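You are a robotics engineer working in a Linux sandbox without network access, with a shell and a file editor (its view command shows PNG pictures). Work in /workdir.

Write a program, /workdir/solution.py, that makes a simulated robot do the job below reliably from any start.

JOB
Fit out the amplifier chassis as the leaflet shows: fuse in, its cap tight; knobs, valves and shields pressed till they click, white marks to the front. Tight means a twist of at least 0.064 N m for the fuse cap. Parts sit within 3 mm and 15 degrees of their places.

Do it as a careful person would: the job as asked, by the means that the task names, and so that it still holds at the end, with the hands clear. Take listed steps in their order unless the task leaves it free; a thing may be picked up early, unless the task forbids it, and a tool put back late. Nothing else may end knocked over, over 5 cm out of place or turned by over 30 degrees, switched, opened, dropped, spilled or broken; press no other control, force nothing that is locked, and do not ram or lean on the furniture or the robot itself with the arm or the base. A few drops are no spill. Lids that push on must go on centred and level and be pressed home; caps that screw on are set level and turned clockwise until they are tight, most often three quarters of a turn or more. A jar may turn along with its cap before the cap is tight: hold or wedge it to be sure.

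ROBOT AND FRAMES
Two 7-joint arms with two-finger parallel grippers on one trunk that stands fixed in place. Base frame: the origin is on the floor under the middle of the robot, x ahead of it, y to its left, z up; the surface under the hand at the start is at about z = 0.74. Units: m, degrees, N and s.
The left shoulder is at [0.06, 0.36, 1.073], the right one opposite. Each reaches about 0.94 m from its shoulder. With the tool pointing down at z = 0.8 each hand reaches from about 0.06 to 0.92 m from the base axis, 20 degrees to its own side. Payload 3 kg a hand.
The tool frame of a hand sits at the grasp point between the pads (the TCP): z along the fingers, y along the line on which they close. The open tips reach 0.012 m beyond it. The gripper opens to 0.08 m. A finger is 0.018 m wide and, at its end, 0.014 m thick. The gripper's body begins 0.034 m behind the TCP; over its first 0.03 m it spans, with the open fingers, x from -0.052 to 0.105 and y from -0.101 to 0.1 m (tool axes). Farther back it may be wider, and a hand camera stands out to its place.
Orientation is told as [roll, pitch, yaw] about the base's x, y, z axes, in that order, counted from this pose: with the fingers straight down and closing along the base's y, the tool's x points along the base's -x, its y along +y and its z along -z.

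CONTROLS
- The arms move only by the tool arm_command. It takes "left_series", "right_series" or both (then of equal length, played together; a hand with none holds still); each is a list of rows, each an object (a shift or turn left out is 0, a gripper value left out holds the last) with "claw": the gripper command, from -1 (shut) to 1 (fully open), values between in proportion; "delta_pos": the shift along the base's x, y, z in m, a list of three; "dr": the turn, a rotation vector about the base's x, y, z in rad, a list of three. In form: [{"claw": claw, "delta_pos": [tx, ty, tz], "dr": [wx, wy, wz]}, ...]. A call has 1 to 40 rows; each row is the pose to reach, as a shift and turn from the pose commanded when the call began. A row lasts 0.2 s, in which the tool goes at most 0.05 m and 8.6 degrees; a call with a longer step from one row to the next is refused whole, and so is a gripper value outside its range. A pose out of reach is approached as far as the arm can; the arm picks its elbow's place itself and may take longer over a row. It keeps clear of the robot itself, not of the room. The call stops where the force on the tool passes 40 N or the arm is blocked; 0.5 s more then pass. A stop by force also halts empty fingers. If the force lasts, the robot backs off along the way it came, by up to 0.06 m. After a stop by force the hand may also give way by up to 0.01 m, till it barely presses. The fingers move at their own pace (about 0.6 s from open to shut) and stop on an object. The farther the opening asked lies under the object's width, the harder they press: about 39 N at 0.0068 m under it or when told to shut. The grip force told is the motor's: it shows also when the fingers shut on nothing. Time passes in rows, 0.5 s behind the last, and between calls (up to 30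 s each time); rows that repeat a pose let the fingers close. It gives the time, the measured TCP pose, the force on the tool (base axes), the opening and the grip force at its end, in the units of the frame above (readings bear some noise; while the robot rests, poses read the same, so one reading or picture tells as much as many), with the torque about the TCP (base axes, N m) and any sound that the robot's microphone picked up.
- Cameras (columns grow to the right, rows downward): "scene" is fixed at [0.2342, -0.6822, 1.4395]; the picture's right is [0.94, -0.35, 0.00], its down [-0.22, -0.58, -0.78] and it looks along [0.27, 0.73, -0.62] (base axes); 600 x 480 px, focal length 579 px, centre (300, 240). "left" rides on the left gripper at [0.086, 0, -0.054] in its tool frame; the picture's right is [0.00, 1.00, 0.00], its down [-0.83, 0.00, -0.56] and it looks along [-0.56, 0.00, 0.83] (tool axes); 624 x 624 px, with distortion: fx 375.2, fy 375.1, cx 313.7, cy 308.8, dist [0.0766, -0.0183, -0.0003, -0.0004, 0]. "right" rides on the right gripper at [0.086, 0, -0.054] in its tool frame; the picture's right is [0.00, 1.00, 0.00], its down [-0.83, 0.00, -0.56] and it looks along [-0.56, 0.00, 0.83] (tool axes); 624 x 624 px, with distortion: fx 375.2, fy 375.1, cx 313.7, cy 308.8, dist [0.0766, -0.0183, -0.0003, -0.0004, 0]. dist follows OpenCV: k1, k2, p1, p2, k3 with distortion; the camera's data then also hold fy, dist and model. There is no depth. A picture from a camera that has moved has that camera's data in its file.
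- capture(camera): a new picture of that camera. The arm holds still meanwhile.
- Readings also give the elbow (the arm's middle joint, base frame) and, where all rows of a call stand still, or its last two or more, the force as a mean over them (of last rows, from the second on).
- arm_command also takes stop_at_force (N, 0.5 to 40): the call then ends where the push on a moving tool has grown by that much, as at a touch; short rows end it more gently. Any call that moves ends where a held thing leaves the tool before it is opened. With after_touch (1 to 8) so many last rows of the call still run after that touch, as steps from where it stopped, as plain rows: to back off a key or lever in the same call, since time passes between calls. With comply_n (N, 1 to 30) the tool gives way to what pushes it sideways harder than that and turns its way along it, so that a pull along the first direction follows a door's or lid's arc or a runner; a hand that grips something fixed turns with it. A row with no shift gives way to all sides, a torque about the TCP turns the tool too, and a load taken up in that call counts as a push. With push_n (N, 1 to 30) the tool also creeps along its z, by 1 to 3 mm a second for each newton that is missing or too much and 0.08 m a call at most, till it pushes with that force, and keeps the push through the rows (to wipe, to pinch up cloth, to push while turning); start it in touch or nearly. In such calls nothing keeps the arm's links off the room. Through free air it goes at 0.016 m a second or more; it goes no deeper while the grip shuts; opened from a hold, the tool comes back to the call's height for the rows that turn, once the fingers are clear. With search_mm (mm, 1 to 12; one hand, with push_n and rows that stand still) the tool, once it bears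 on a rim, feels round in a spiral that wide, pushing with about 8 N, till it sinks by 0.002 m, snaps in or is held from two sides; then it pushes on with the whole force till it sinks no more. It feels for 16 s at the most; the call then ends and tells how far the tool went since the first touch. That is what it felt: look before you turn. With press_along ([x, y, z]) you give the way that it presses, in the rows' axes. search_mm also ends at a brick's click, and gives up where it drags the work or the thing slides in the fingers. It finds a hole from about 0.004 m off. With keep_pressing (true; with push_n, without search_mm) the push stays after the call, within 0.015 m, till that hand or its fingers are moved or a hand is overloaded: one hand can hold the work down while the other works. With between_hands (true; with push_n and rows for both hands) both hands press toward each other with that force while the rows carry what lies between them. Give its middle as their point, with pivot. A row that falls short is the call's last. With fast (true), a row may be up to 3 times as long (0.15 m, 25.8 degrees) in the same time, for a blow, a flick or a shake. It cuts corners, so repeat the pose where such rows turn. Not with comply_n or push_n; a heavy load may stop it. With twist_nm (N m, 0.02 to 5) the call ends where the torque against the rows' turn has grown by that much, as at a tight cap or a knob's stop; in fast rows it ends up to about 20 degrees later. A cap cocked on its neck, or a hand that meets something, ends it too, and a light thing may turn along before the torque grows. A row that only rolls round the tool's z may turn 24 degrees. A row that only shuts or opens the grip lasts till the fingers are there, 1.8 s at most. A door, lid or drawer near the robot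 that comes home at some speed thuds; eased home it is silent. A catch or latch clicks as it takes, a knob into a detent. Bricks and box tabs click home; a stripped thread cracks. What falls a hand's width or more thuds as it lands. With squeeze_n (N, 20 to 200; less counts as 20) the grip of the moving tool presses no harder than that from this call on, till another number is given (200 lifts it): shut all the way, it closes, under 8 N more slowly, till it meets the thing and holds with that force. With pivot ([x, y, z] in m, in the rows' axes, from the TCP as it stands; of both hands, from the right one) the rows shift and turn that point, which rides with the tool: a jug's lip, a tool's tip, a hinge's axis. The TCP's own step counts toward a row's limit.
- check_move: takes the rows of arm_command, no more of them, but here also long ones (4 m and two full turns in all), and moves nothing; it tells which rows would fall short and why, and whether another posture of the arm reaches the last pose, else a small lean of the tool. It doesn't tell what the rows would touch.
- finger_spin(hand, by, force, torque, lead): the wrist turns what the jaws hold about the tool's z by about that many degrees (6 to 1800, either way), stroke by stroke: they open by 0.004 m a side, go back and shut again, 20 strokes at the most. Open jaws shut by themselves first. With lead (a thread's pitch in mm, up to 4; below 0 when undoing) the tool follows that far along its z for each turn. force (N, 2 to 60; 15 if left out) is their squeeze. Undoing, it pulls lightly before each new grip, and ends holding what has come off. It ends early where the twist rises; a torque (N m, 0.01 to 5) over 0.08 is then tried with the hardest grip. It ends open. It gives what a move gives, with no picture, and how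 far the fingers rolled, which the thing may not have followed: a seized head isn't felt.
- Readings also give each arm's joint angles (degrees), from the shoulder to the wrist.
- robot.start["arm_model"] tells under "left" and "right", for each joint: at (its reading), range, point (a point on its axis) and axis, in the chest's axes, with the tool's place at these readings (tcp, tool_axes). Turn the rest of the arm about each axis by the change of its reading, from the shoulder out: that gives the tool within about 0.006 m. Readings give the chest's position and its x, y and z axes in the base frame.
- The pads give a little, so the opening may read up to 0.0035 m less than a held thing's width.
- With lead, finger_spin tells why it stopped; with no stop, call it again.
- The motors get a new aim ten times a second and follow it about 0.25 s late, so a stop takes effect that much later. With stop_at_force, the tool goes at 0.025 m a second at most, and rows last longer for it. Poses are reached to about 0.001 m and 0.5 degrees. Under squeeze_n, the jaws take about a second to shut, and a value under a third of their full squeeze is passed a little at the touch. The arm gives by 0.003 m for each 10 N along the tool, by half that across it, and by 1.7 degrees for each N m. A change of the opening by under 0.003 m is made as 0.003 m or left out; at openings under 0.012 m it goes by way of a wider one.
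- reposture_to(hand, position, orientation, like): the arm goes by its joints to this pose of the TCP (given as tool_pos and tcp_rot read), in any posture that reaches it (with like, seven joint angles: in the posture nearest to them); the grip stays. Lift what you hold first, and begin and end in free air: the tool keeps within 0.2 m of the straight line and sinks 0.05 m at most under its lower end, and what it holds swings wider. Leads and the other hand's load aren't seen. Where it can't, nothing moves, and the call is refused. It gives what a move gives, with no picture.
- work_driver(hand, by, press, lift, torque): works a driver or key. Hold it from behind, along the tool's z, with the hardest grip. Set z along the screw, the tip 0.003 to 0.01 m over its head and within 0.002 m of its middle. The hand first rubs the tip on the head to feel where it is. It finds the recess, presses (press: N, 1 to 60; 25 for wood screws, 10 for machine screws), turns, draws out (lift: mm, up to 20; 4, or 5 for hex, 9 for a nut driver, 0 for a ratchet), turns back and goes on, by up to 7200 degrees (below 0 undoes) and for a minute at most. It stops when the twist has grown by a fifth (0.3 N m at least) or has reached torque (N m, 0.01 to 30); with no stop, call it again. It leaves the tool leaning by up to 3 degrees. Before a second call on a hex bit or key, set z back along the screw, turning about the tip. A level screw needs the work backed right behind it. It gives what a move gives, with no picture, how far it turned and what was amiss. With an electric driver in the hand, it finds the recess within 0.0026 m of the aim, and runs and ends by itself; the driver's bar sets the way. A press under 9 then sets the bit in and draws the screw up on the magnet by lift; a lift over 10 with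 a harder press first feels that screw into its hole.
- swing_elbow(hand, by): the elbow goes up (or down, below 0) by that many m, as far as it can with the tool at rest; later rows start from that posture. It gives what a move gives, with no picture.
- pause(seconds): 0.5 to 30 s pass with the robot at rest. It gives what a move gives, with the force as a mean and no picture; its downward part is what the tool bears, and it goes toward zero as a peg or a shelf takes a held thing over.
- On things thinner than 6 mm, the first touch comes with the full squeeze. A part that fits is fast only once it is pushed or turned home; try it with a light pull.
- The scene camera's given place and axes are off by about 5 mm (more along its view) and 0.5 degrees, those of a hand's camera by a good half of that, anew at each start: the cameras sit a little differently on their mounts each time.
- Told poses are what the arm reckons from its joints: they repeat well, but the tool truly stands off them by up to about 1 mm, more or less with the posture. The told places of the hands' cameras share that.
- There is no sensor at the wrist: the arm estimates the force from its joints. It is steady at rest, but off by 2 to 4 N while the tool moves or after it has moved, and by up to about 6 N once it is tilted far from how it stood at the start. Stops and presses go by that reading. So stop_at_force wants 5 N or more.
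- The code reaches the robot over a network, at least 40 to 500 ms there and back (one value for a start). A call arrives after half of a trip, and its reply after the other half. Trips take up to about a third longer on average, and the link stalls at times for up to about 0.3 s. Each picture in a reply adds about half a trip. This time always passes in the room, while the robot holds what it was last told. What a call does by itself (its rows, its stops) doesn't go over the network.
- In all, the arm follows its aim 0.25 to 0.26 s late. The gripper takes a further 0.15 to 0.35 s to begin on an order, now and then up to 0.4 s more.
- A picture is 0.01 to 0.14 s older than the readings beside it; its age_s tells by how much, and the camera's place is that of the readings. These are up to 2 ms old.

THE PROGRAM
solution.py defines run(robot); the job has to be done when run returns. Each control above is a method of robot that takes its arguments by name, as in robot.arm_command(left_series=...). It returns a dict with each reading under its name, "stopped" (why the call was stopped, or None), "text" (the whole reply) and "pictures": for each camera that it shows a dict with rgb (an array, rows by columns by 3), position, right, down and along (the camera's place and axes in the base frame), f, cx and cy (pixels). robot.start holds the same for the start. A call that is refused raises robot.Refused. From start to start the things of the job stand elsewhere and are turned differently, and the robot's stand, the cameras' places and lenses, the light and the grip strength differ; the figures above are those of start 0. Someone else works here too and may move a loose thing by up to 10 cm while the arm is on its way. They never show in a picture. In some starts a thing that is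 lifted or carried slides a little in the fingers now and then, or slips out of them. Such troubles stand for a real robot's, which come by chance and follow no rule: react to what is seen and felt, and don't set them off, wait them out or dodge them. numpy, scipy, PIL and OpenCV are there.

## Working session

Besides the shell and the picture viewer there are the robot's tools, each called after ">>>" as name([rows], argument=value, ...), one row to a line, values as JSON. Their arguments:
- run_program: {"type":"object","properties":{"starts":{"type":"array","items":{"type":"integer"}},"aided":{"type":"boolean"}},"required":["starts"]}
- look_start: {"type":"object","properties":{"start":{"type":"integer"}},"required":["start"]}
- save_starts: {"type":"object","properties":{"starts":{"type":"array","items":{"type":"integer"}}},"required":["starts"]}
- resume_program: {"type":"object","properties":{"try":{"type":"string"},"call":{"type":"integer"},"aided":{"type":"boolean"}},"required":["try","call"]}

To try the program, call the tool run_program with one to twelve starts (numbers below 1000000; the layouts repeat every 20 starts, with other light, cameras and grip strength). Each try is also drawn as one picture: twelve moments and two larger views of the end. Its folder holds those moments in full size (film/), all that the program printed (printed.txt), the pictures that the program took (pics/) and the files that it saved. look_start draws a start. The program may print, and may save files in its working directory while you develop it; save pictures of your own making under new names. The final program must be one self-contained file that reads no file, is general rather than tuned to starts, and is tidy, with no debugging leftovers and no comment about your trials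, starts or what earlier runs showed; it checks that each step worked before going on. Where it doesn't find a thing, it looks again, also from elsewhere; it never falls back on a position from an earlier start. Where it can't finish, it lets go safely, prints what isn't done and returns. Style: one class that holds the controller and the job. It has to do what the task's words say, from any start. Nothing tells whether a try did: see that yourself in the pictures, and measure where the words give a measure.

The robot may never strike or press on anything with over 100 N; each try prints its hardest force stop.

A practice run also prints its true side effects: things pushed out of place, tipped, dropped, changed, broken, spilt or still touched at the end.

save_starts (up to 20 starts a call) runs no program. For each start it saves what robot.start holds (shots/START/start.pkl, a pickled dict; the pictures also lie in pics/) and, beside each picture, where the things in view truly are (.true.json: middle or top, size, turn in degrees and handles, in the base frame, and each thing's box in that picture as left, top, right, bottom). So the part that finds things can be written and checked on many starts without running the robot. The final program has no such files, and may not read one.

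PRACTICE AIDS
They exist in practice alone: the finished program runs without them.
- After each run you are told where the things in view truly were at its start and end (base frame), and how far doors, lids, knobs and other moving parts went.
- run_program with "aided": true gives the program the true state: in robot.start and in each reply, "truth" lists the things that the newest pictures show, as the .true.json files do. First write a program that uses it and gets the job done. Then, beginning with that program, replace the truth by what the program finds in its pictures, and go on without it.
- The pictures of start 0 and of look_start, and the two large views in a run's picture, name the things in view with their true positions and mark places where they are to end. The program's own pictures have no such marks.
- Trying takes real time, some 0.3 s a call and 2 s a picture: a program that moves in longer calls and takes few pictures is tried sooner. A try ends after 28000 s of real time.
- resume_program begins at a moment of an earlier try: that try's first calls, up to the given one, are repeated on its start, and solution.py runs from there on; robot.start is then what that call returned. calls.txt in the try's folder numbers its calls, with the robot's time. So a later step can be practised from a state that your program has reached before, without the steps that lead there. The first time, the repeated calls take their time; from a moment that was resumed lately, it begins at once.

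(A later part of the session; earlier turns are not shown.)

```bash
cd /workdir; ls dev; wc -l dev/*.py solution.py; cat dev/aided1.py
```

```text
aided1.py
ba0.pkl
ba1.pkl
ba2.pkl
base.py
cal.pkl
cam.py
crop.py
dim_cap.pkl
dim_fuse.pkl
dim_knob.pkl
dim_power.pkl
dim_rect.pkl
dim_shield.pkl
dim_small.pkl
dims.py
fit.py
model.py
mont.py
slides.py
t1.py
t2.py
t3.py
t4.py
t5.py
t6.py
t7.py
t8.py
v1.py
v2.py
v3.py
v4.py
v5.py
vis.py
  309 dev/aided1.py
   62 dev/base.py
   30 dev/cam.py
   10 dev/crop.py
   33 dev/dims.py
   29 dev/fit.py
  133 dev/model.py
   10 dev/mont.py
   13 dev/slides.py
   10 dev/t1.py
   42 dev/t2.py
   42 dev/t3.py
   18 dev/t4.py
   32 dev/t5.py
   10 dev/t6.py
   15 dev/t7.py
   23 dev/t8.py
   19 dev/v1.py
    7 dev/v2.py
   10 dev/v3.py
   29 dev/v4.py
   14 dev/v5.py
  107 dev/vis.py
  340 solution.py
 1347 total
import pickle
from types import SimpleNamespace as Item
import cv2
import numpy as np
from scipy.spatial.transform import Rotation

FLIP = np.diag([-1.0, 1.0, -1.0])
UP = np.array([0.0, 0.0, 1.0])
TABLE, BOARD, RACK, PLATE = 0.740, 0.749, 0.765, 0.801
SHOULDER = {"left": np.array([0.06, 0.36, 1.073]), "right": np.array([0.06, -0.36, 1.073])}
PARK = {"left": (0.40, 0.50, 1.10, 0, 0, 0), "right": (0.40, -0.50, 1.10, 0, 0, 0)}
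KINDS = {
    "black knob": Item(t="black pointer", length=0.017, radius=0.0105, grip=0.017, rim=0.815, home=0.804, marked=True),
    "red knob": Item(t="red pointer", length=0.017, radius=0.0105, grip=0.017, rim=0.815, home=0.804, marked=True),
    "fuse": Item(t="long fuse", length=0.032, radius=0.003, grip=0.032, rim=0.8206, home=0.8045, marked=False),
    "fuse cap": Item(t="fuse cap", length=0.024, radius=0.0105, grip=0.021, rim=0.821, home=0.816, marked=False),
    "small valve": Item(t="small valve", length=0.054, radius=0.0105, grip=0.045, rim=0.810, home=0.803, marked=True),
    "shield": Item(t="valve shield", length=0.061, radius=0.0145, grip=0.054, rim=0.8097, home=0.801, marked=False),
    "rectifier": Item(t="rectifier", length=0.083, radius=0.0155, grip=0.071, rim=0.814, home=0.803, marked=True),
    "power valve": Item(t="power valve", length=0.099, radius=0.0155, grip=0.087, rim=0.814, home=0.803, marked=True),
}
STEPS = ([("black knob", (-0.055, y)) for y in (0.11, 0.055, 0.0)] + [("red knob", (-0.055, -0.055))]
         + [("fuse", (-0.006, -0.075)), ("fuse cap", (-0.006, -0.075))]
         + [(k, (-0.006, y)) for k in ("small valve", "shield") for y in (0.0, 0.055, 0.11)]
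         + [("rectifier", (0.048, -0.052)), ("power valve", (0.048, 0.058)), ("power valve", (0.048, 0.003))])
# x, y, half x, half y, rounding, top
CHASSIS = ([(0, 0, 0.08, 0.16, 0, PLATE), (0.048, -0.12, 0.028, 0.035, 0, 0.863), (0.049, 0.1245, 0.023, 0.0285, 0, 0.851),
            (-0.006, -0.075, 0, 0, 0.009, 0.821), (-0.034, -0.128, 0, 0, 0.007, 0.812)]
           + [(-0.055, y, 0, 0, 0.004, 0.817) for y in (0.11, 0.055, 0, -0.055)]
           + [(-0.006, y, 0, 0, 0.012, 0.810) for y in (0.11, 0.055, 0)]
           + [(0.048, y, 0, 0, 0.018, 0.814) for y in (0.058, 0.003, -0.052)])
BENCH = [(0.25, 0, 0.48, 2, 0, TABLE), (-0.04, 0, 0.145, 0.35, 0, BOARD), (-0.055, -0.228, 0.095, 0.02, 0, RACK),
         (-0.07, 0.225, 0.08, 0.013, 0, RACK), (-0.125, -0.305, 0.016, 0.016, 0, RACK)] + [
         (0.30 + 0.025 * k, 0, 0.15, 0.30, 0, 0.80 + 0.055 * k) for k in range(5)]


def axes(rpy):
    return Rotation.from_euler("xyz", rpy, degrees=True).as_matrix() @ FLIP


def wrap(a):
    return (a + 180) % 360 - 180


def shell(x, y, z, step=0.006):
    grid = np.stack(np.meshgrid(*[np.linspace(a, b, int((b - a) / step) + 2) for a, b in (x, y, z)], indexing="ij"), -1)
    keep = np.ones(grid.shape[:3], bool)
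    keep[1:-1, 1:-1, 1:] = False
    keep[1:-1, 1:-1, 0] = False
    keep[:, :, -1] = True
    return grid[keep]


class Fitter:
    def __init__(self, robot):
        self.robot, self.state = robot, robot.start
        self.aim = {h: np.r_[robot.start[h + "_tool_pos"], robot.start[h + "_tcp_rot"]] for h in SHOULDER}
        ring = np.array([(0.046 * np.cos(a), 0.046 * np.sin(a), z) for a in np.arange(0, 6.28, 0.3) for z in (-0.107, -0.15, -0.2, -0.25)])
        self.body = np.vstack([shell((-0.02, 0.02), (-0.102, 0.102), (-0.075, -0.034), 0.007), shell((-0.052, -0.02), (-0.03, 0.03), (-0.082, -0.045), 0.008),
                               shell((0.078, 0.111), (-0.016, 0.016), (-0.083, -0.049), 0.008), shell((0.02, 0.08), (-0.008, 0.008), (-0.1, -0.07), 0.008), ring])
        f = shell((-0.01, 0.01), (0, 0.014), (-0.034, 0.012), 0.005)
        f[:, 1] *= np.interp(f[:, 2], (-0.022, 0.012), (26 / 14, 1))
        self.finger = f
        self.seen = {}
        self.held = None
        self.fitted = []
        self.rng = np.random.default_rng(0)
        self.track(robot.start)

    # ---- truth
    def track(self, r):
        now = r.get("truth") or []
        if not hasattr(self, "all"): self.all = []
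        for t in now:
            c = np.array(t["centre"])
            same = [o for o in self.all if o["name"] == t["name"]]
            if any(np.linalg.norm(o["centre"] - c) < 0.0025 and abs(wrap(o["yaw"] - t["yaw"])) < 5 for o in same): continue
            gone = [o for o in same if not any(u["name"] == t["name"] and np.linalg.norm(o["centre"] - np.array(u["centre"])) < 0.0025 and abs(wrap(o["yaw"] - u["yaw"])) < 5 for u in now)]
            count = {"black pointer knob": 3, "small valve": 3, "valve shield": 3, "power valve": 2}.get(t["name"], 1)
            if len(same) >= count and gone:
                o = min(gone, key=lambda o: np.linalg.norm(o["centre"] - c))
                if self.held is None or o is not self.held:
                    print(f"   !! MOVED t={r.get('time_s')} {t['name']} {o['centre']} {o['yaw']} {o['tilt']} -> {c} {t['yaw']} {t['tilt']}")
                o.update(t, centre=c)
            else:
                self.all.append(dict(t, centre=c))

    def parts(self):
        out = []
        for t in self.all:
            for name, k in KINDS.items():
                if k.t in t["name"]:
                    out.append(Item(name=name, kind=k, centre=t["centre"], mark=t["yaw"] - 90, tilt=t["tilt"], foot=t["foot_top_z"][0], top=t["foot_top_z"][1], t=t))
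        return out

    def chassis(self):
        return [t for t in self.all if "chassis" in t["name"]][0]["centre"][:2]

    # ---- motion
    def measured(self, hand):
        pose = np.r_[self.state[hand + "_tool_pos"], self.state[hand + "_tcp_rot"]]
        pose[5] = self.aim[hand][5] + wrap(pose[5] - self.aim[hand][5])
        return pose

    def rows(self, start, poses):
        base = axes(start[3:])
        return [{"delta_pos": (p[:3] - start[:3]).tolist(), "dr": Rotation.from_matrix(axes(p[3:]) @ base.T).as_rotvec().tolist()} for p in poses]

    def path(self, start, goals, step=0.045, turn=8.0):
        poses = []
        for goal in goals:
            goal = np.array(goal, float)
            n = int(max(np.linalg.norm(goal[:3] - start[:3]) / step, np.linalg.norm(goal[3:] - start[3:]) / turn)) + 1
            poses += list(np.linspace(start, goal, n + 1)[1:])
            start = goal
        return poses

    def send(self, hand, poses, opening=None, **options):
        rows = self.rows(self.aim[hand], poses)
        if opening is not None:
            for row in rows: row["claw"] = opening / 0.04 - 1
        self.state = self.robot.arm_command(**{hand + "_series": rows}, **options)
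        self.track(self.state)
        self.aim[hand] = poses[-1].copy()
        now = self.measured(hand)
        self.err = now - self.aim[hand]
        extra = [l for l in self.state["text"].split("\n") if not l.startswith(("left_", "right_", "chest", "time_s", "left joints", "right joints"))]
        print(f"  t={self.state['time_s']:.1f} {hand} aim {np.round(poses[-1], 4).tolist()} err {np.round(self.err[:3] * 1000, 1)} {np.round(self.err[3:], 1)} F {self.state[hand + '_wrist_force']} w {self.state[hand + '_gripper_width']} {options or ''} {extra or ''}")
        arrived = np.linalg.norm(self.err[:3]) < 0.003 and np.abs(self.err[3:]).max() < 2
        if self.state["stopped"] or not arrived and "push_n" not in options:
            self.aim[hand] = now
        return arrived and not self.state["stopped"]

    def move(self, hand, *goals, step=0.045, **options):
        poses = self.path(self.aim[hand], goals, step)
        return all(self.send(hand, poses[k:k + 40], **options) for k in range(0, len(poses), 40))

    def hold(self, hand, n=1, **options):
        return self.send(hand, [self.aim[hand]] * n, **options)

    def reachable(self, hand, goals):
        r = self.robot.check_move(**{hand + "_series": self.rows(self.aim[hand], self.path(self.aim[hand], goals, 0.3, 60))})
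        print("  check", {k: v for k, v in r.items() if k not in ("truth", "pictures", "text")} if not hasattr(self, "once") else "", r["text"][:300])
        self.once = 1
        return "short" not in r["text"] or "no row" in r["text"].lower()

    def obstacles(self, skip=None):
        c = self.chassis()
        out = [(x + c[0], y + c[1], *rest) for x, y, *rest in CHASSIS] + [(x + self.c0[0], y + self.c0[1], *rest) for x, y, *rest in BENCH]
        for p in self.parts():
            if skip is None or p.t is not skip.t:
                out.append((*p.centre[:2], 0, 0, p.kind.radius if p.tilt < 30 else max(p.kind.length / 2, p.kind.radius), p.top))
        return np.array(out)

    def clearance(self, pose, opening, world):
        pts = np.vstack([self.body, self.finger + (0, opening / 2, 0), (self.finger + (0, opening / 2, 0)) * (1, -1, 1)]) @ axes(pose[3:]).T + pose[:3]
        pts = pts[pts[:, 2] < world[:, 5].max() + 0.02]
        near = world[np.linalg.norm(np.maximum(np.abs(world[:, :2] - pose[:2]) - world[:, 2:4], 0), axis=1) < 0.25]
        side = np.hypot(np.maximum(np.abs(pts[:, :1] - near[:, 0]) - near[:, 2], 0), np.maximum(np.abs(pts[:, 1:2] - near[:, 1]) - near[:, 3], 0)) - near[:, 4]
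        return np.hypot(np.maximum(side, 0), np.maximum(pts[:, 2:] - near[:, 5], 0)).min(initial=1)

    def strain(self, hand, pose):
        z = axes(pose[3:])[:, 2]
        arm = pose[:3] - 0.207 * z - SHOULDER[hand]
        span = np.hypot(arm @ z, np.linalg.norm(np.cross(arm, z)) - 0.088)
        twist = (np.degrees(np.arctan2(arm[1], arm[0])) - pose[5]) * (1 if hand == "right" else -1)
        if span > 0.712 or not -205 < twist < 115: return np.inf
        return max(span - 0.62, 0) * 20 + max(abs(twist + 45) - 130, 0) / 30 + abs(pose[5]) / 180 + abs(pose[4]) / 15

    def options(self, hand, point, pitch, yaws, opening, world):
        out = []
        for yaw in yaws:
            pose = np.r_[point, 0, pitch, yaw]
            cost = self.strain(hand, pose)
            if cost < np.inf:
                gap = self.clearance(pose, opening, world)
                cost = cost + max(0.010 - gap, 0) * 500 if gap > 0.0015 else np.inf
            out.append(cost)
        return np.array(out)

    def plan(self, part, seat):
        k = part.kind
        world = self.obstacles(part)
        a = np.r_[part.centre[:2], part.foot + k.grip]
        b = np.r_[seat, k.home + k.grip]
        yaws = np.arange(-260, 261, 10.0)
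        turn = wrap(180 - part.mark) if k.marked else 0
        plans = []
        for pitch in (0, -10, -20, -30):
            for hand in SHOULDER:
                take = self.options(hand, a, pitch, yaws, 2 * k.radius + 0.012, world)
                put = self.options(hand, b, pitch, yaws + turn, 2 * k.radius + 0.006, world)
                if part.name == "fuse cap": put[yaws != 0] = np.inf
                for i, j in zip(*np.nonzero(np.isfinite(take[:, None] + put))):
                    if not k.marked or (yaws[i] - yaws[j]) % 360 == 0:
                        plans.append((take[i] + put[j] + abs(yaws[i] - yaws[j] - turn) / 360, hand, np.r_[a, 0, pitch, yaws[i]], np.r_[b, 0, pitch, yaws[j] + turn]))
            if plans and min(p[0] for p in plans) < 2 * (abs(pitch) + 10) / 15: break
        for cost, hand, take, put in sorted(plans, key=lambda p: p[0])[:6]:
            self.clear_for(hand)
            up = np.array([0, 0, 0.07, 0, 0, 0])
            if self.reachable(hand, [take + up, take, take + up, put + up, put]):
                print("  plan", round(cost, 2), hand, np.round(take, 3), np.round(put, 3))
                return hand, take, put

    def clear_for(self, hand):
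        other = "left" if hand == "right" else "right"
        if np.linalg.norm(self.aim[other][:3] - PARK[other][:3]) > 0.02:
            self.travel(other, np.array(PARK[other], float))

    def travel(self, hand, goal, below=0.0, **options):
        start = self.aim[hand]
        high = 0.92 + below
        a, b = start.copy(), goal.copy()
        a[2], b[2] = max(a[2], high), max(b[2], high)
        return self.move(hand, a, b, goal, **options)

    def snap(self, hand, name=None):
        r = self.robot.capture(camera=hand)
        self.track(r)
        if name:
            pickle.dump(dict(pic=r["pictures"][hand], pose=self.measured(hand), truth=r.get("truth"), w=self.state[hand + "_gripper_width"], hand=hand), open(name + ".pkl", "wb"))

    def inhand(self, hand, part, tag):
        m = self.measured(hand)
        t = part.t
        rel = (t["centre"] - m[:3]) @ axes(m[3:])
        print(f"   in hand {tag}: {np.round(rel * 1000, 1)} spin {wrap(t['yaw'] - m[5]):.0f} tilt {t['tilt']} foot {t['foot_top_z'][0]}")
        return rel

    def fit(self, n, name, place):
        k = KINDS[name]
        print("==", n, name, place)
        free = [p for p in self.parts() if p.name == name and p.foot < 0.79 and p.tilt < 10]
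        if not free: return print("  skip")
        seat = self.chassis() + place
        part = min(free, key=lambda p: p.centre[0] * (name != "black knob") - p.centre[1] * (name == "black knob"))
        for attempt in range(3):
            part = [p for p in self.parts() if p.t is part.t][0]
            plan = self.plan(part, seat)
            if not plan: return print("  NO PLAN")
            hand, take, put = plan
            self.travel(hand, take + (0, 0, 0.05, 0, 0, 0), opening=2 * k.radius + 0.012)
            self.snap(hand, f"{n:02d}a")
            if np.linalg.norm(part.t["centre"] - part.centre) < 0.002: break
        self.move(hand, take, step=0.02)
        self.held = part.t
        self.hold(hand, opening=0.0)
        self.snap(hand, f"{n:02d}c")
        r0 = self.inhand(hand, part, "shut")
        high = take.copy(); high[2] = 0.905 + k.grip if n > 12 else 0.875 + k.grip
        self.move(hand, high, step=0.03)
        self.inhand(hand, part, "lifted")
        over = put.copy(); over[2] = high[2]
        self.move(hand, over, step=0.04)
        self.inhand(hand, part, "over")
        put[2] = k.rim + k.grip + 0.015
        self.move(hand, put, step=0.02)
        self.snap(hand, f"{n:02d}d")
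        r1 = self.inhand(hand, part, "hover")
        if np.linalg.norm(r1 - r0) > 0.0018: print("   !! SLID", np.round((r1 - r0) * 1000, 1))
        if self.state[hand + "_gripper_width"] < 0.002 or np.linalg.norm(r1 - r0) > 0.03:
            print("   !! LOST"); self.held = None; self.snap("scene"); return
        a = self.rng.uniform(0, 6.28)
        off = OFFSET * np.array([np.cos(a), np.sin(a)])
        put[:2] += self.chassis() + place - part.t["centre"][:2] + off if np.linalg.norm(r1 - r0) > 0.0018 else off
        print("   offset", np.round(off * 1000, 1))
        if OFFSET or np.linalg.norm(r1 - r0) > 0.0018: self.move(hand, put)
        down = put.copy(); down[2] = k.home + k.grip + (0 if name == "fuse" else -0.002)
        self.move(hand, down, step=0.002, stop_at_force=6)
        self.inhand(hand, part, "touch")
        grip = k.grip + (r1 - r0)[2] * (np.linalg.norm(r1 - r0) > 0.0018)
        depth = lambda: k.rim + grip - self.measured(hand)[2]
        force = {"fuse": 8, "fuse cap": 8}.get(name, 28)
        if depth() < 0.0035:
            self.hold(hand, 5, push_n=min(force, 12), press_along=[0, 0, -1])
            print("   depth after nudge", round(depth() * 1000, 1))
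        if depth() < 0.0035:
            self.hold(hand, 3, push_n=force, search_mm=5, press_along=[0, 0, -1])
            self.inhand(hand, part, "searched")
        if force > 10 and "snap" not in self.state["text"]:
            self.hold(hand, 8, push_n=force, press_along=[0, 0, -1])
            self.inhand(hand, part, "pushed")
        self.aim[hand] = self.measured(hand)
        self.hold(hand, opening=2 * k.radius + 0.007)
        self.aim[hand] = self.measured(hand)
        self.move(hand, self.aim[hand] + (0, 0, 0.04, 0, 0, 0), step=0.02)
        self.snap(hand, f"{n:02d}f")
        print("   RESULT", name, np.round((part.t["centre"][:2] - self.chassis() - place) * 1000), part.t["yaw"], part.t["tilt"], round((part.t["foot_top_z"][0] - k.home) * 1000))
        self.held = None

    def run(self):
        self.c0 = self.chassis()
        for hand in SHOULDER:
            self.move(hand, np.r_[self.c0 + (-0.1, 0.2 if hand == "left" else -0.2), 1.08, 0, 0, 0])
            self.snap(hand)
        for k, (hand, y) in enumerate((("left", 0.24), ("right", -0.24), ("right", 0))):
            self.clear_for(hand)
            self.move(hand, np.r_[self.c0 + (-0.0, y), 1.02, 0, 20, 0] if self.c0[0] < 0.6 else np.r_[self.c0 + (-0.08, y), 1.02, 0, 0, 0])
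            self.snap(hand, f"survey{k}")
        for n, (name, place) in enumerate(STEPS):
            self.fit(n, name, np.array(place))
        for hand in SHOULDER: self.clear_for(hand)


OFFSET = 0.0


def run(robot):
    Fitter(robot).run()
```

```bash
cd /workdir; cat dev/vis.py; cat dev/model.py
```

```text
import pickle,glob,sys
from types import SimpleNamespace as Item
import cv2
import numpy as np
from scipy.optimize import least_squares
from scipy.spatial.transform import Rotation
np.set_printoptions(precision=2,suppress=True,linewidth=170)
FLIP = np.diag([-1.0, 1.0, -1.0])
TABLE, BOARD, RACK, PLATE = 0.740, 0.749, 0.765, 0.801
TICKS = np.array([(-0.0715, y) for y in (0.11, 0.055, 0, -0.055)] + [(-0.0232, y) for y in (0.11, 0.055, 0)] + [(0.02495, y) for y in (0.058, 0.003, -0.052)])
PAINT = 0.8017

def axes(rpy):
    return Rotation.from_euler("xyz", rpy, degrees=True).as_matrix() @ FLIP

def spin(angle):
    c, s = np.cos(np.radians(angle)), np.sin(np.radians(angle))
    return np.array([[c, -s], [s, c]])

def on(frame, points):
    return np.asarray(points) @ spin(frame[2]).T + frame[:2]

def make_view(p, lens=np.zeros(6)):
    u, _, v = np.linalg.svd(np.array([p["right"], p["down"], p["along"]], float).T)
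    view = Item(rgb=p["rgb"], told_axes=u @ v, told_place=np.array(p["position"], float), focal=np.array([p["f"], p.get("fy", p["f"])]),
                centre=np.array([p["cx"], p["cy"]]), dist=np.array(p.get("dist", np.zeros(5)), float), cache={})
    return mounted(view, lens)

def mounted(view, lens):
    view.place = view.told_place + view.told_axes @ lens[:3]
    view.axes = view.told_axes @ Rotation.from_rotvec(lens[3:]).as_matrix()
    return view

def project(view, points):
    q = (points - view.place) @ view.axes
    xy = q[..., :2] / np.maximum(q[..., 2:], 1e-3)
    x, y = xy[..., 0], xy[..., 1]
    r2 = np.minimum(x * x + y * y, 2.0)
    k1, k2, p1, p2, k3 = view.dist
    gain = 1 + r2 * (k1 + r2 * (k2 + r2 * k3))
    return np.stack([x * gain + 2 * p1 * x * y + p2 * (r2 + 2 * x * x), y * gain + 2 * p2 * x * y + p1 * (r2 + 2 * y * y)], -1) * view.focal + view.centre

def sample(image, pixels):
    flat = pixels.reshape(pixels.shape[0], -1, 2).astype(np.float32)
    return cv2.remap(image, flat, None, cv2.INTER_LINEAR).reshape(pixels.shape[:-1] + image.shape[2:])

def plane(frame, xs, ys, z):
    grid = on(frame, np.stack(np.meshgrid(xs, ys, indexing="ij"), -1))
    return np.concatenate([grid, np.full(grid.shape[:2] + (1,), z)], -1)

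def find_chassis(views):
    step = 0.002
    xs, ys = np.arange(0.15, 1.05, step), np.arange(-0.6, 0.6, step)
    teal = np.zeros((len(xs), len(ys)), np.float32); count = np.zeros_like(teal)
    for view in views:
        r, g, b = cv2.split(np.log(cv2.GaussianBlur(view.rgb, (0, 0), 1).astype(np.float32) + 10))
        pixels = project(view, plane(np.zeros(3), xs, ys, PLATE))
        teal += sample(np.clip(((g + b) / 2 - r) * 8 - 0.8, -1, 1), pixels)
        count += sample(np.ones_like(r), pixels)
    teal /= np.maximum(count, 1)
    best = (-np.inf, None)
    grid = plane(np.zeros(3), *[np.arange(-100, 101) * step] * 2, 0)[..., :2]
    for yaw in range(-30, 31, 3):
        p = grid @ spin(yaw)
        inside = (np.abs(p[..., 0]) < 0.078) & (np.abs(p[..., 1]) < 0.155)
        holes = np.zeros_like(inside)
        for x, y, r in [(-0.006, y, 0.012) for y in (0.11, 0.055, 0)] + [(0.048, y, 0.018) for y in (0.058, 0.003, -0.052)] + [(-0.055, -0.055, 0.013), (0.048, -0.12, 0.028), (0.049, 0.125, 0.024), (-0.006, -0.075, 0.008)]:
            holes |= np.hypot(p[..., 0] - x, p[..., 1] - y) < r
        template = (inside & ~holes) / (inside & ~holes).sum() - holes / holes.sum()
        match = cv2.filter2D(teal, -1, template.astype(np.float32), borderType=cv2.BORDER_CONSTANT)
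        i, j = np.unravel_index(match.argmax(), match.shape)
        best = max(best, (match[i, j], (xs[i], ys[j], yaw)))
    return best

def find_ticks(view, frame, reach):
    step = 0.00025
    xs, ys = np.arange(-18, 19) * step, np.arange(-14, 15) * step
    template = cv2.GaussianBlur(((np.abs(xs)[:, None] < 0.0031) & (np.abs(ys) < 0.0014)).astype(np.float32), (0, 0), 1.6)
    n = int(reach / step)
    found = []
    red = view.rgb[..., 0].astype(np.float32)
    for tick in TICKS:
        pixels = project(view, plane(frame, tick[0] + np.arange(-18 - n, 19 + n) * step, tick[1] + np.arange(-14 - n, 15 + n) * step, PAINT))
        middle = pixels[n + 18, n + 14]
        if not (15 < middle.min() and middle.max() < 609): continue
        m = cv2.matchTemplate(sample(red, pixels), template, cv2.TM_CCOEFF_NORMED)
        i, j = np.unravel_index(m.argmax(), m.shape)
        if m[i, j] > 0.85 and 0 < i < 2 * n and 0 < j < 2 * n:
            peak = [k - n + (a - c) / 2 / (a + c - 2 * b) for k, (a, b, c) in ((i, m[i - 1:i + 2, j]), (j, m[i, j - 1:j + 2]))]
            found.append((*tick, *project(view, np.r_[on(frame, tick + np.array(peak) * step), PAINT])))
    return np.array(found).reshape(-1, 4)

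def misfit(view, frame, ticks):
    return (project(view, np.c_[on(frame, ticks[:, :2]), np.full(len(ticks), PAINT)]) - ticks[:, 2:]).ravel()

def calibrate(views, frame):
    lens = np.zeros(6)
    for reach in (0.010, 0.003):
        seen = [find_ticks(mounted(v, lens), frame, reach) for v in views]
        def errors(x):
            return np.concatenate([misfit(mounted(v, x[:6]), x[6:], t) / 0.5 for v, t in zip(views, seen)] + [x[:3] / 0.004, x[3:6] / 0.008])
        fit = least_squares(errors, np.r_[lens, frame], loss="soft_l1", x_scale=[0.001] * 8 + [0.1])
        lens, frame = fit.x[:6], fit.x[6:]
    return lens, frame, sum(map(len, seen)), np.median(np.abs(fit.fun[:-6])) * 0.5

def load(f, lens=np.zeros(6)):
    d = pickle.load(open(f, 'rb')); v = make_view(d['pic'], lens); v.meta = d; v.file = f; return v
from vis import *
MOUNT = np.eye(4)
MOUNT[:3, :3] = np.array([[0, 1, 0], [-0.8258, 0, -0.5640], [-0.5640, 0, 0.8258]]).T
MOUNT[:3, 3] = (0.0864, 0, -0.0545)

def shape(outline, rims, marks=(), holes=(), discs=()):
    """outline: (r,h) mm from foot centre to top centre; rims: nodes that show as a line; marks: (width, polyline)"""
    nodes = np.array(outline, float) / 1000
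    runs = np.diff(nodes, axis=0)
    sizes = np.linalg.norm(runs, axis=1)
    normals = runs[:, ::-1] * (1, -1) / sizes[:, None]
    step = np.sqrt(nodes[:, 0].max() * nodes[:, 1].max()) / 8
    sides, rings, paint = [], [], []
    for k, (run, size, normal) in enumerate(zip(runs, sizes, normals)):
        n = int(size / step + 1)
        if normal[0] > 0.2:
            sides += [(*(nodes[k] + run * (i + 0.5) / n), *normal, side, size / n / step) for i in range(n) for side in (-1, 1)]
        if k:
            n = max(int(2 * np.pi * nodes[k, 0] / step), 12)
            rings += [(*nodes[k], *normals[k - 1], *normal, 2 * np.pi * (i + 0.5) / n, 2 * np.pi * nodes[k, 0] / n / step, k in rims, k in holes) for i in range(n)]
    for disc in discs:
        rings += [(disc[0] / 1000, disc[1] / 1000, 1, 0, 1, 0, a, disc[0] / 1000 * 0.3 / step, 1, 0) for a in np.arange(-1.35, 1.4, 0.3)]
    for width, line in marks:
        line, half = np.array(line, float) / 1000, width / 2000
        for k, (a, b) in enumerate(zip(line, line[1:])):
            size = np.linalg.norm(b - a); n = int(size / step * 1.5 + 1); dr, dh = (b - a) / size
            paint += [((a + (b - a) * (i + 0.5) / n)[0], side * half, (a + (b - a) * (i + 0.5) / n)[1], side * dr, 0, side * dh, dh, 0, -dr, size / n / step) for i in range(n) for side in (-1, 1)]
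            paint += [(p[0], 0, p[1], 0, side, 0, dh, 0, -dr, 0.8) for p, side, end in ((a, 1, k == 0), (b, -1, k == len(line) - 2)) if end]
    return Item(sides=np.array(sides).T, rings=np.array(rings, float).T, paint=np.array(paint).reshape(-1, 10))

def probes(form, poses, eye):
    local = np.einsum("ki,kij->kj", eye - poses[:, :3, 3], poses[:, :3, :3])
    away, facing, level = np.hypot(local[:, :1], local[:, 1:2]) + 1e-9, np.arctan2(local[:, 1:2], local[:, :1]), local[:, 2:]
    r, h, nr, nh, side, size = form.sides
    cosine = (r * nr + (h - level) * nh) / (away * nr)
    a = facing + side * np.arccos(np.clip(cosine, -1, 1))
    c, s, zero = np.cos(a), np.sin(a), np.zeros_like(a)
    points, tangents = [np.stack([r * c, r * s, h + zero], -1)], [np.stack([-nh * c, -nh * s, nr + zero], -1)]
    weights, signs = [size * (np.abs(cosine) < 1)], [0 * r]
    r, h, ar, ah, br, bh, angle, size, rim, hole = form.rings
    below, above = [n * (away * np.cos(angle) - r) + m * (level - h) > 0 for n, m in ((ar, ah), (br, bh))]
    c, s, zero = np.cos(facing + angle), np.sin(facing + angle), 0 * below
    points.append(np.stack([r * c, r * s, h + zero], -1))
    tangents.append(np.stack([-s, c, zero], -1))
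    weights.append(size * np.where(rim > 0, below | above, below != above))
    signs.append(-hole * np.sign(ah))
    if len(form.paint):
        sight = local[:, None] - form.paint[:, :3]
        points.append(np.broadcast_to(form.paint[:, :3], sight.shape))
        tangents.append(np.broadcast_to(form.paint[:, 3:6], sight.shape))
        weights.append(2 * form.paint[:, 9] * np.clip((sight * form.paint[:, 6:9]).sum(-1) / np.linalg.norm(sight, axis=-1) * 4, 0, 1))
        signs.append(np.ones(len(form.paint)))
    turn = poses[:, :3, :3].transpose(0, 2, 1)
    return np.concatenate(points, 1) @ turn + poses[:, None, :3, 3], np.concatenate(tangents, 1) @ turn, np.concatenate(weights, 1), np.concatenate(signs)

def finger_mask(view, opening):
    tool = np.eye(4); tool[:3, :3] = view.told_axes; tool[:3, 3] = view.told_place
    view.tool = tool = tool @ np.linalg.inv(MOUNT)
    mask = np.ones(view.rgb.shape[:2], np.float32)
    pad = [(x, y, z) for x in (-0.009, 0.009) for y in (0, 0.0145) for z in (-0.005, 0.012)]
    link = [(x, y, z) for x in (-0.0105, 0.0105) for y, z in ((0.007, 0), (0.0145, 0), (0.016, -0.022), (0.027, -0.018), (0.016, -0.045), (0.027, -0.045))]
    for side in (-1, 1):
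        for block in (pad, link):
            pixels = project(view, (np.array(block) + (0, opening / 2, 0)) * (1, side, 1) @ tool[:3, :3].T + tool[:3, 3])
            cv2.fillConvexPoly(mask, cv2.convexHull(pixels.round().astype(np.int32)), 0)
    mask[-30:] = 0
    view.free = cv2.GaussianBlur(cv2.erode(mask, np.ones((7, 7)), borderValue=0), (0, 0), 1)

def smooth(view, blur):
    if blur not in view.cache:
        view.cache[blur] = cv2.GaussianBlur(view.rgb.astype(np.float32), (0, 0), blur)
    return view.cache[blur]

def evidence(view, form, poses, blur):
    points, tangents, weights, signs = probes(form, poses, view.place)
    pixels = project(view, points)
    run = project(view, points + tangents * 0.001) - pixels
    across = run[..., ::-1] * (1, -1) / (np.linalg.norm(run, axis=-1, keepdims=True) + 1e-9) * blur * 1.2
    image = smooth(view, blur)
    step = sample(image, pixels + across) - sample(image, pixels - across)
    contrast = np.where(signs != 0, np.maximum(signs * step[..., 1:].mean(-1), 0), np.sqrt((step * step).mean(-1)))
    sight = points - view.place
    weights = weights * np.linalg.norm(np.cross(sight, tangents), axis=-1) / np.linalg.norm(sight, axis=-1) * sample(view.free, pixels)
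    return np.log1p(np.minimum(contrast, 60) / 3), weights, pixels, across, signs

def agreement(views, form, poses, blur):
    total = 0
    for view in views:
        strength, weights = evidence(view, form, poses, blur)[:2]
        total = total + ((strength - 0.9) * weights).sum(1)
    return total

RNG = np.random.default_rng(0)
def climb(score, start, spread, blurs=(3, 3, 2, 2, 1.3, 1.3, 0.8, 0.8, 0.8, 0.8), n=120):
    best, root = np.array(start, float), np.diag(spread)
    for blur in blurs:
        noise = RNG.standard_normal((n // 2, len(best))) @ root
        trials = best + np.vstack([noise, -noise])
        elite = trials[np.argsort(-score(trials, blur))[:n // 6]]
        steps = elite - best
        root = np.linalg.cholesky(0.75 * steps.T @ steps / len(steps) + 0.25 * root.T @ root).T
        best = elite.mean(0)
    return best, score(best[None], blurs[-1])[0]

def nudged(pose, x, pivot=0.0):
    """x: shift (mm, base), lean about base x,y (deg), spin (deg)"""
    x = np.atleast_2d(x)
    out = np.tile(pose, (len(x), 1, 1))
    lean = Rotation.from_rotvec(np.c_[x[:, 3:5], 0 * x[:, 0]], degrees=True).as_matrix()
    out[:, :3, :3] = lean @ pose[:3, :3] @ Rotation.from_euler("z", x[:, 5], degrees=True).as_matrix()
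    out[:, :3, 3] += x[:, :3] / 1000 + pivot * (pose[:3, 2] - out[:, :3, 2])
    return out

def standing(foot, mark):
    pose = np.eye(4); pose[:2, :2] = spin(mark); pose[:3, 3] = foot; return pose

def draw(view, form, pose, scale=3, size=None):
    st, w, px, ac, sg = evidence(view, form, pose[None], 0.8)
    px, w, ac = px[0], w[0], ac[0]
    c = (px.min(0) + px.max(0)) / 2
    if size is None: size = (px.max(0) - px.min(0) + 24).astype(int)
    o = (c - np.array(size) / 2)
    M = np.array([[scale, 0, -o[0] * scale], [0, scale, -o[1] * scale]], np.float32)
    im = cv2.warpAffine((view.rgb / 255.) ** 0.7 * 255 * (0.6 + 0.4 * view.free[..., None]), M, (int(size[0] * scale), int(size[1] * scale)), flags=cv2.INTER_CUBIC).clip(0, 255).astype(np.uint8)
    for p, ww, s in zip(px, w, sg):
        if ww > 0.05: cv2.circle(im, tuple(((p - o) * scale * 16).astype(int)), 18, (255, 0, 255) if s else (0, 255, 0), -1, cv2.LINE_AA, 4)
    return im[::-1, ::-1, ::-1].copy()

def sheet(ims, cols, out):
    h, w = max(i.shape[0] for i in ims), max(i.shape[1] for i in ims)
    ims = [cv2.copyMakeBorder(i, 0, h - i.shape[0], 0, w - i.shape[1], 0) for i in ims]
    while len(ims) % cols: ims.append(np.zeros_like(ims[0]))
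    cv2.imwrite(out, np.vstack([np.hstack(ims[i:i + cols]) for i in range(0, len(ims), cols)]))
```

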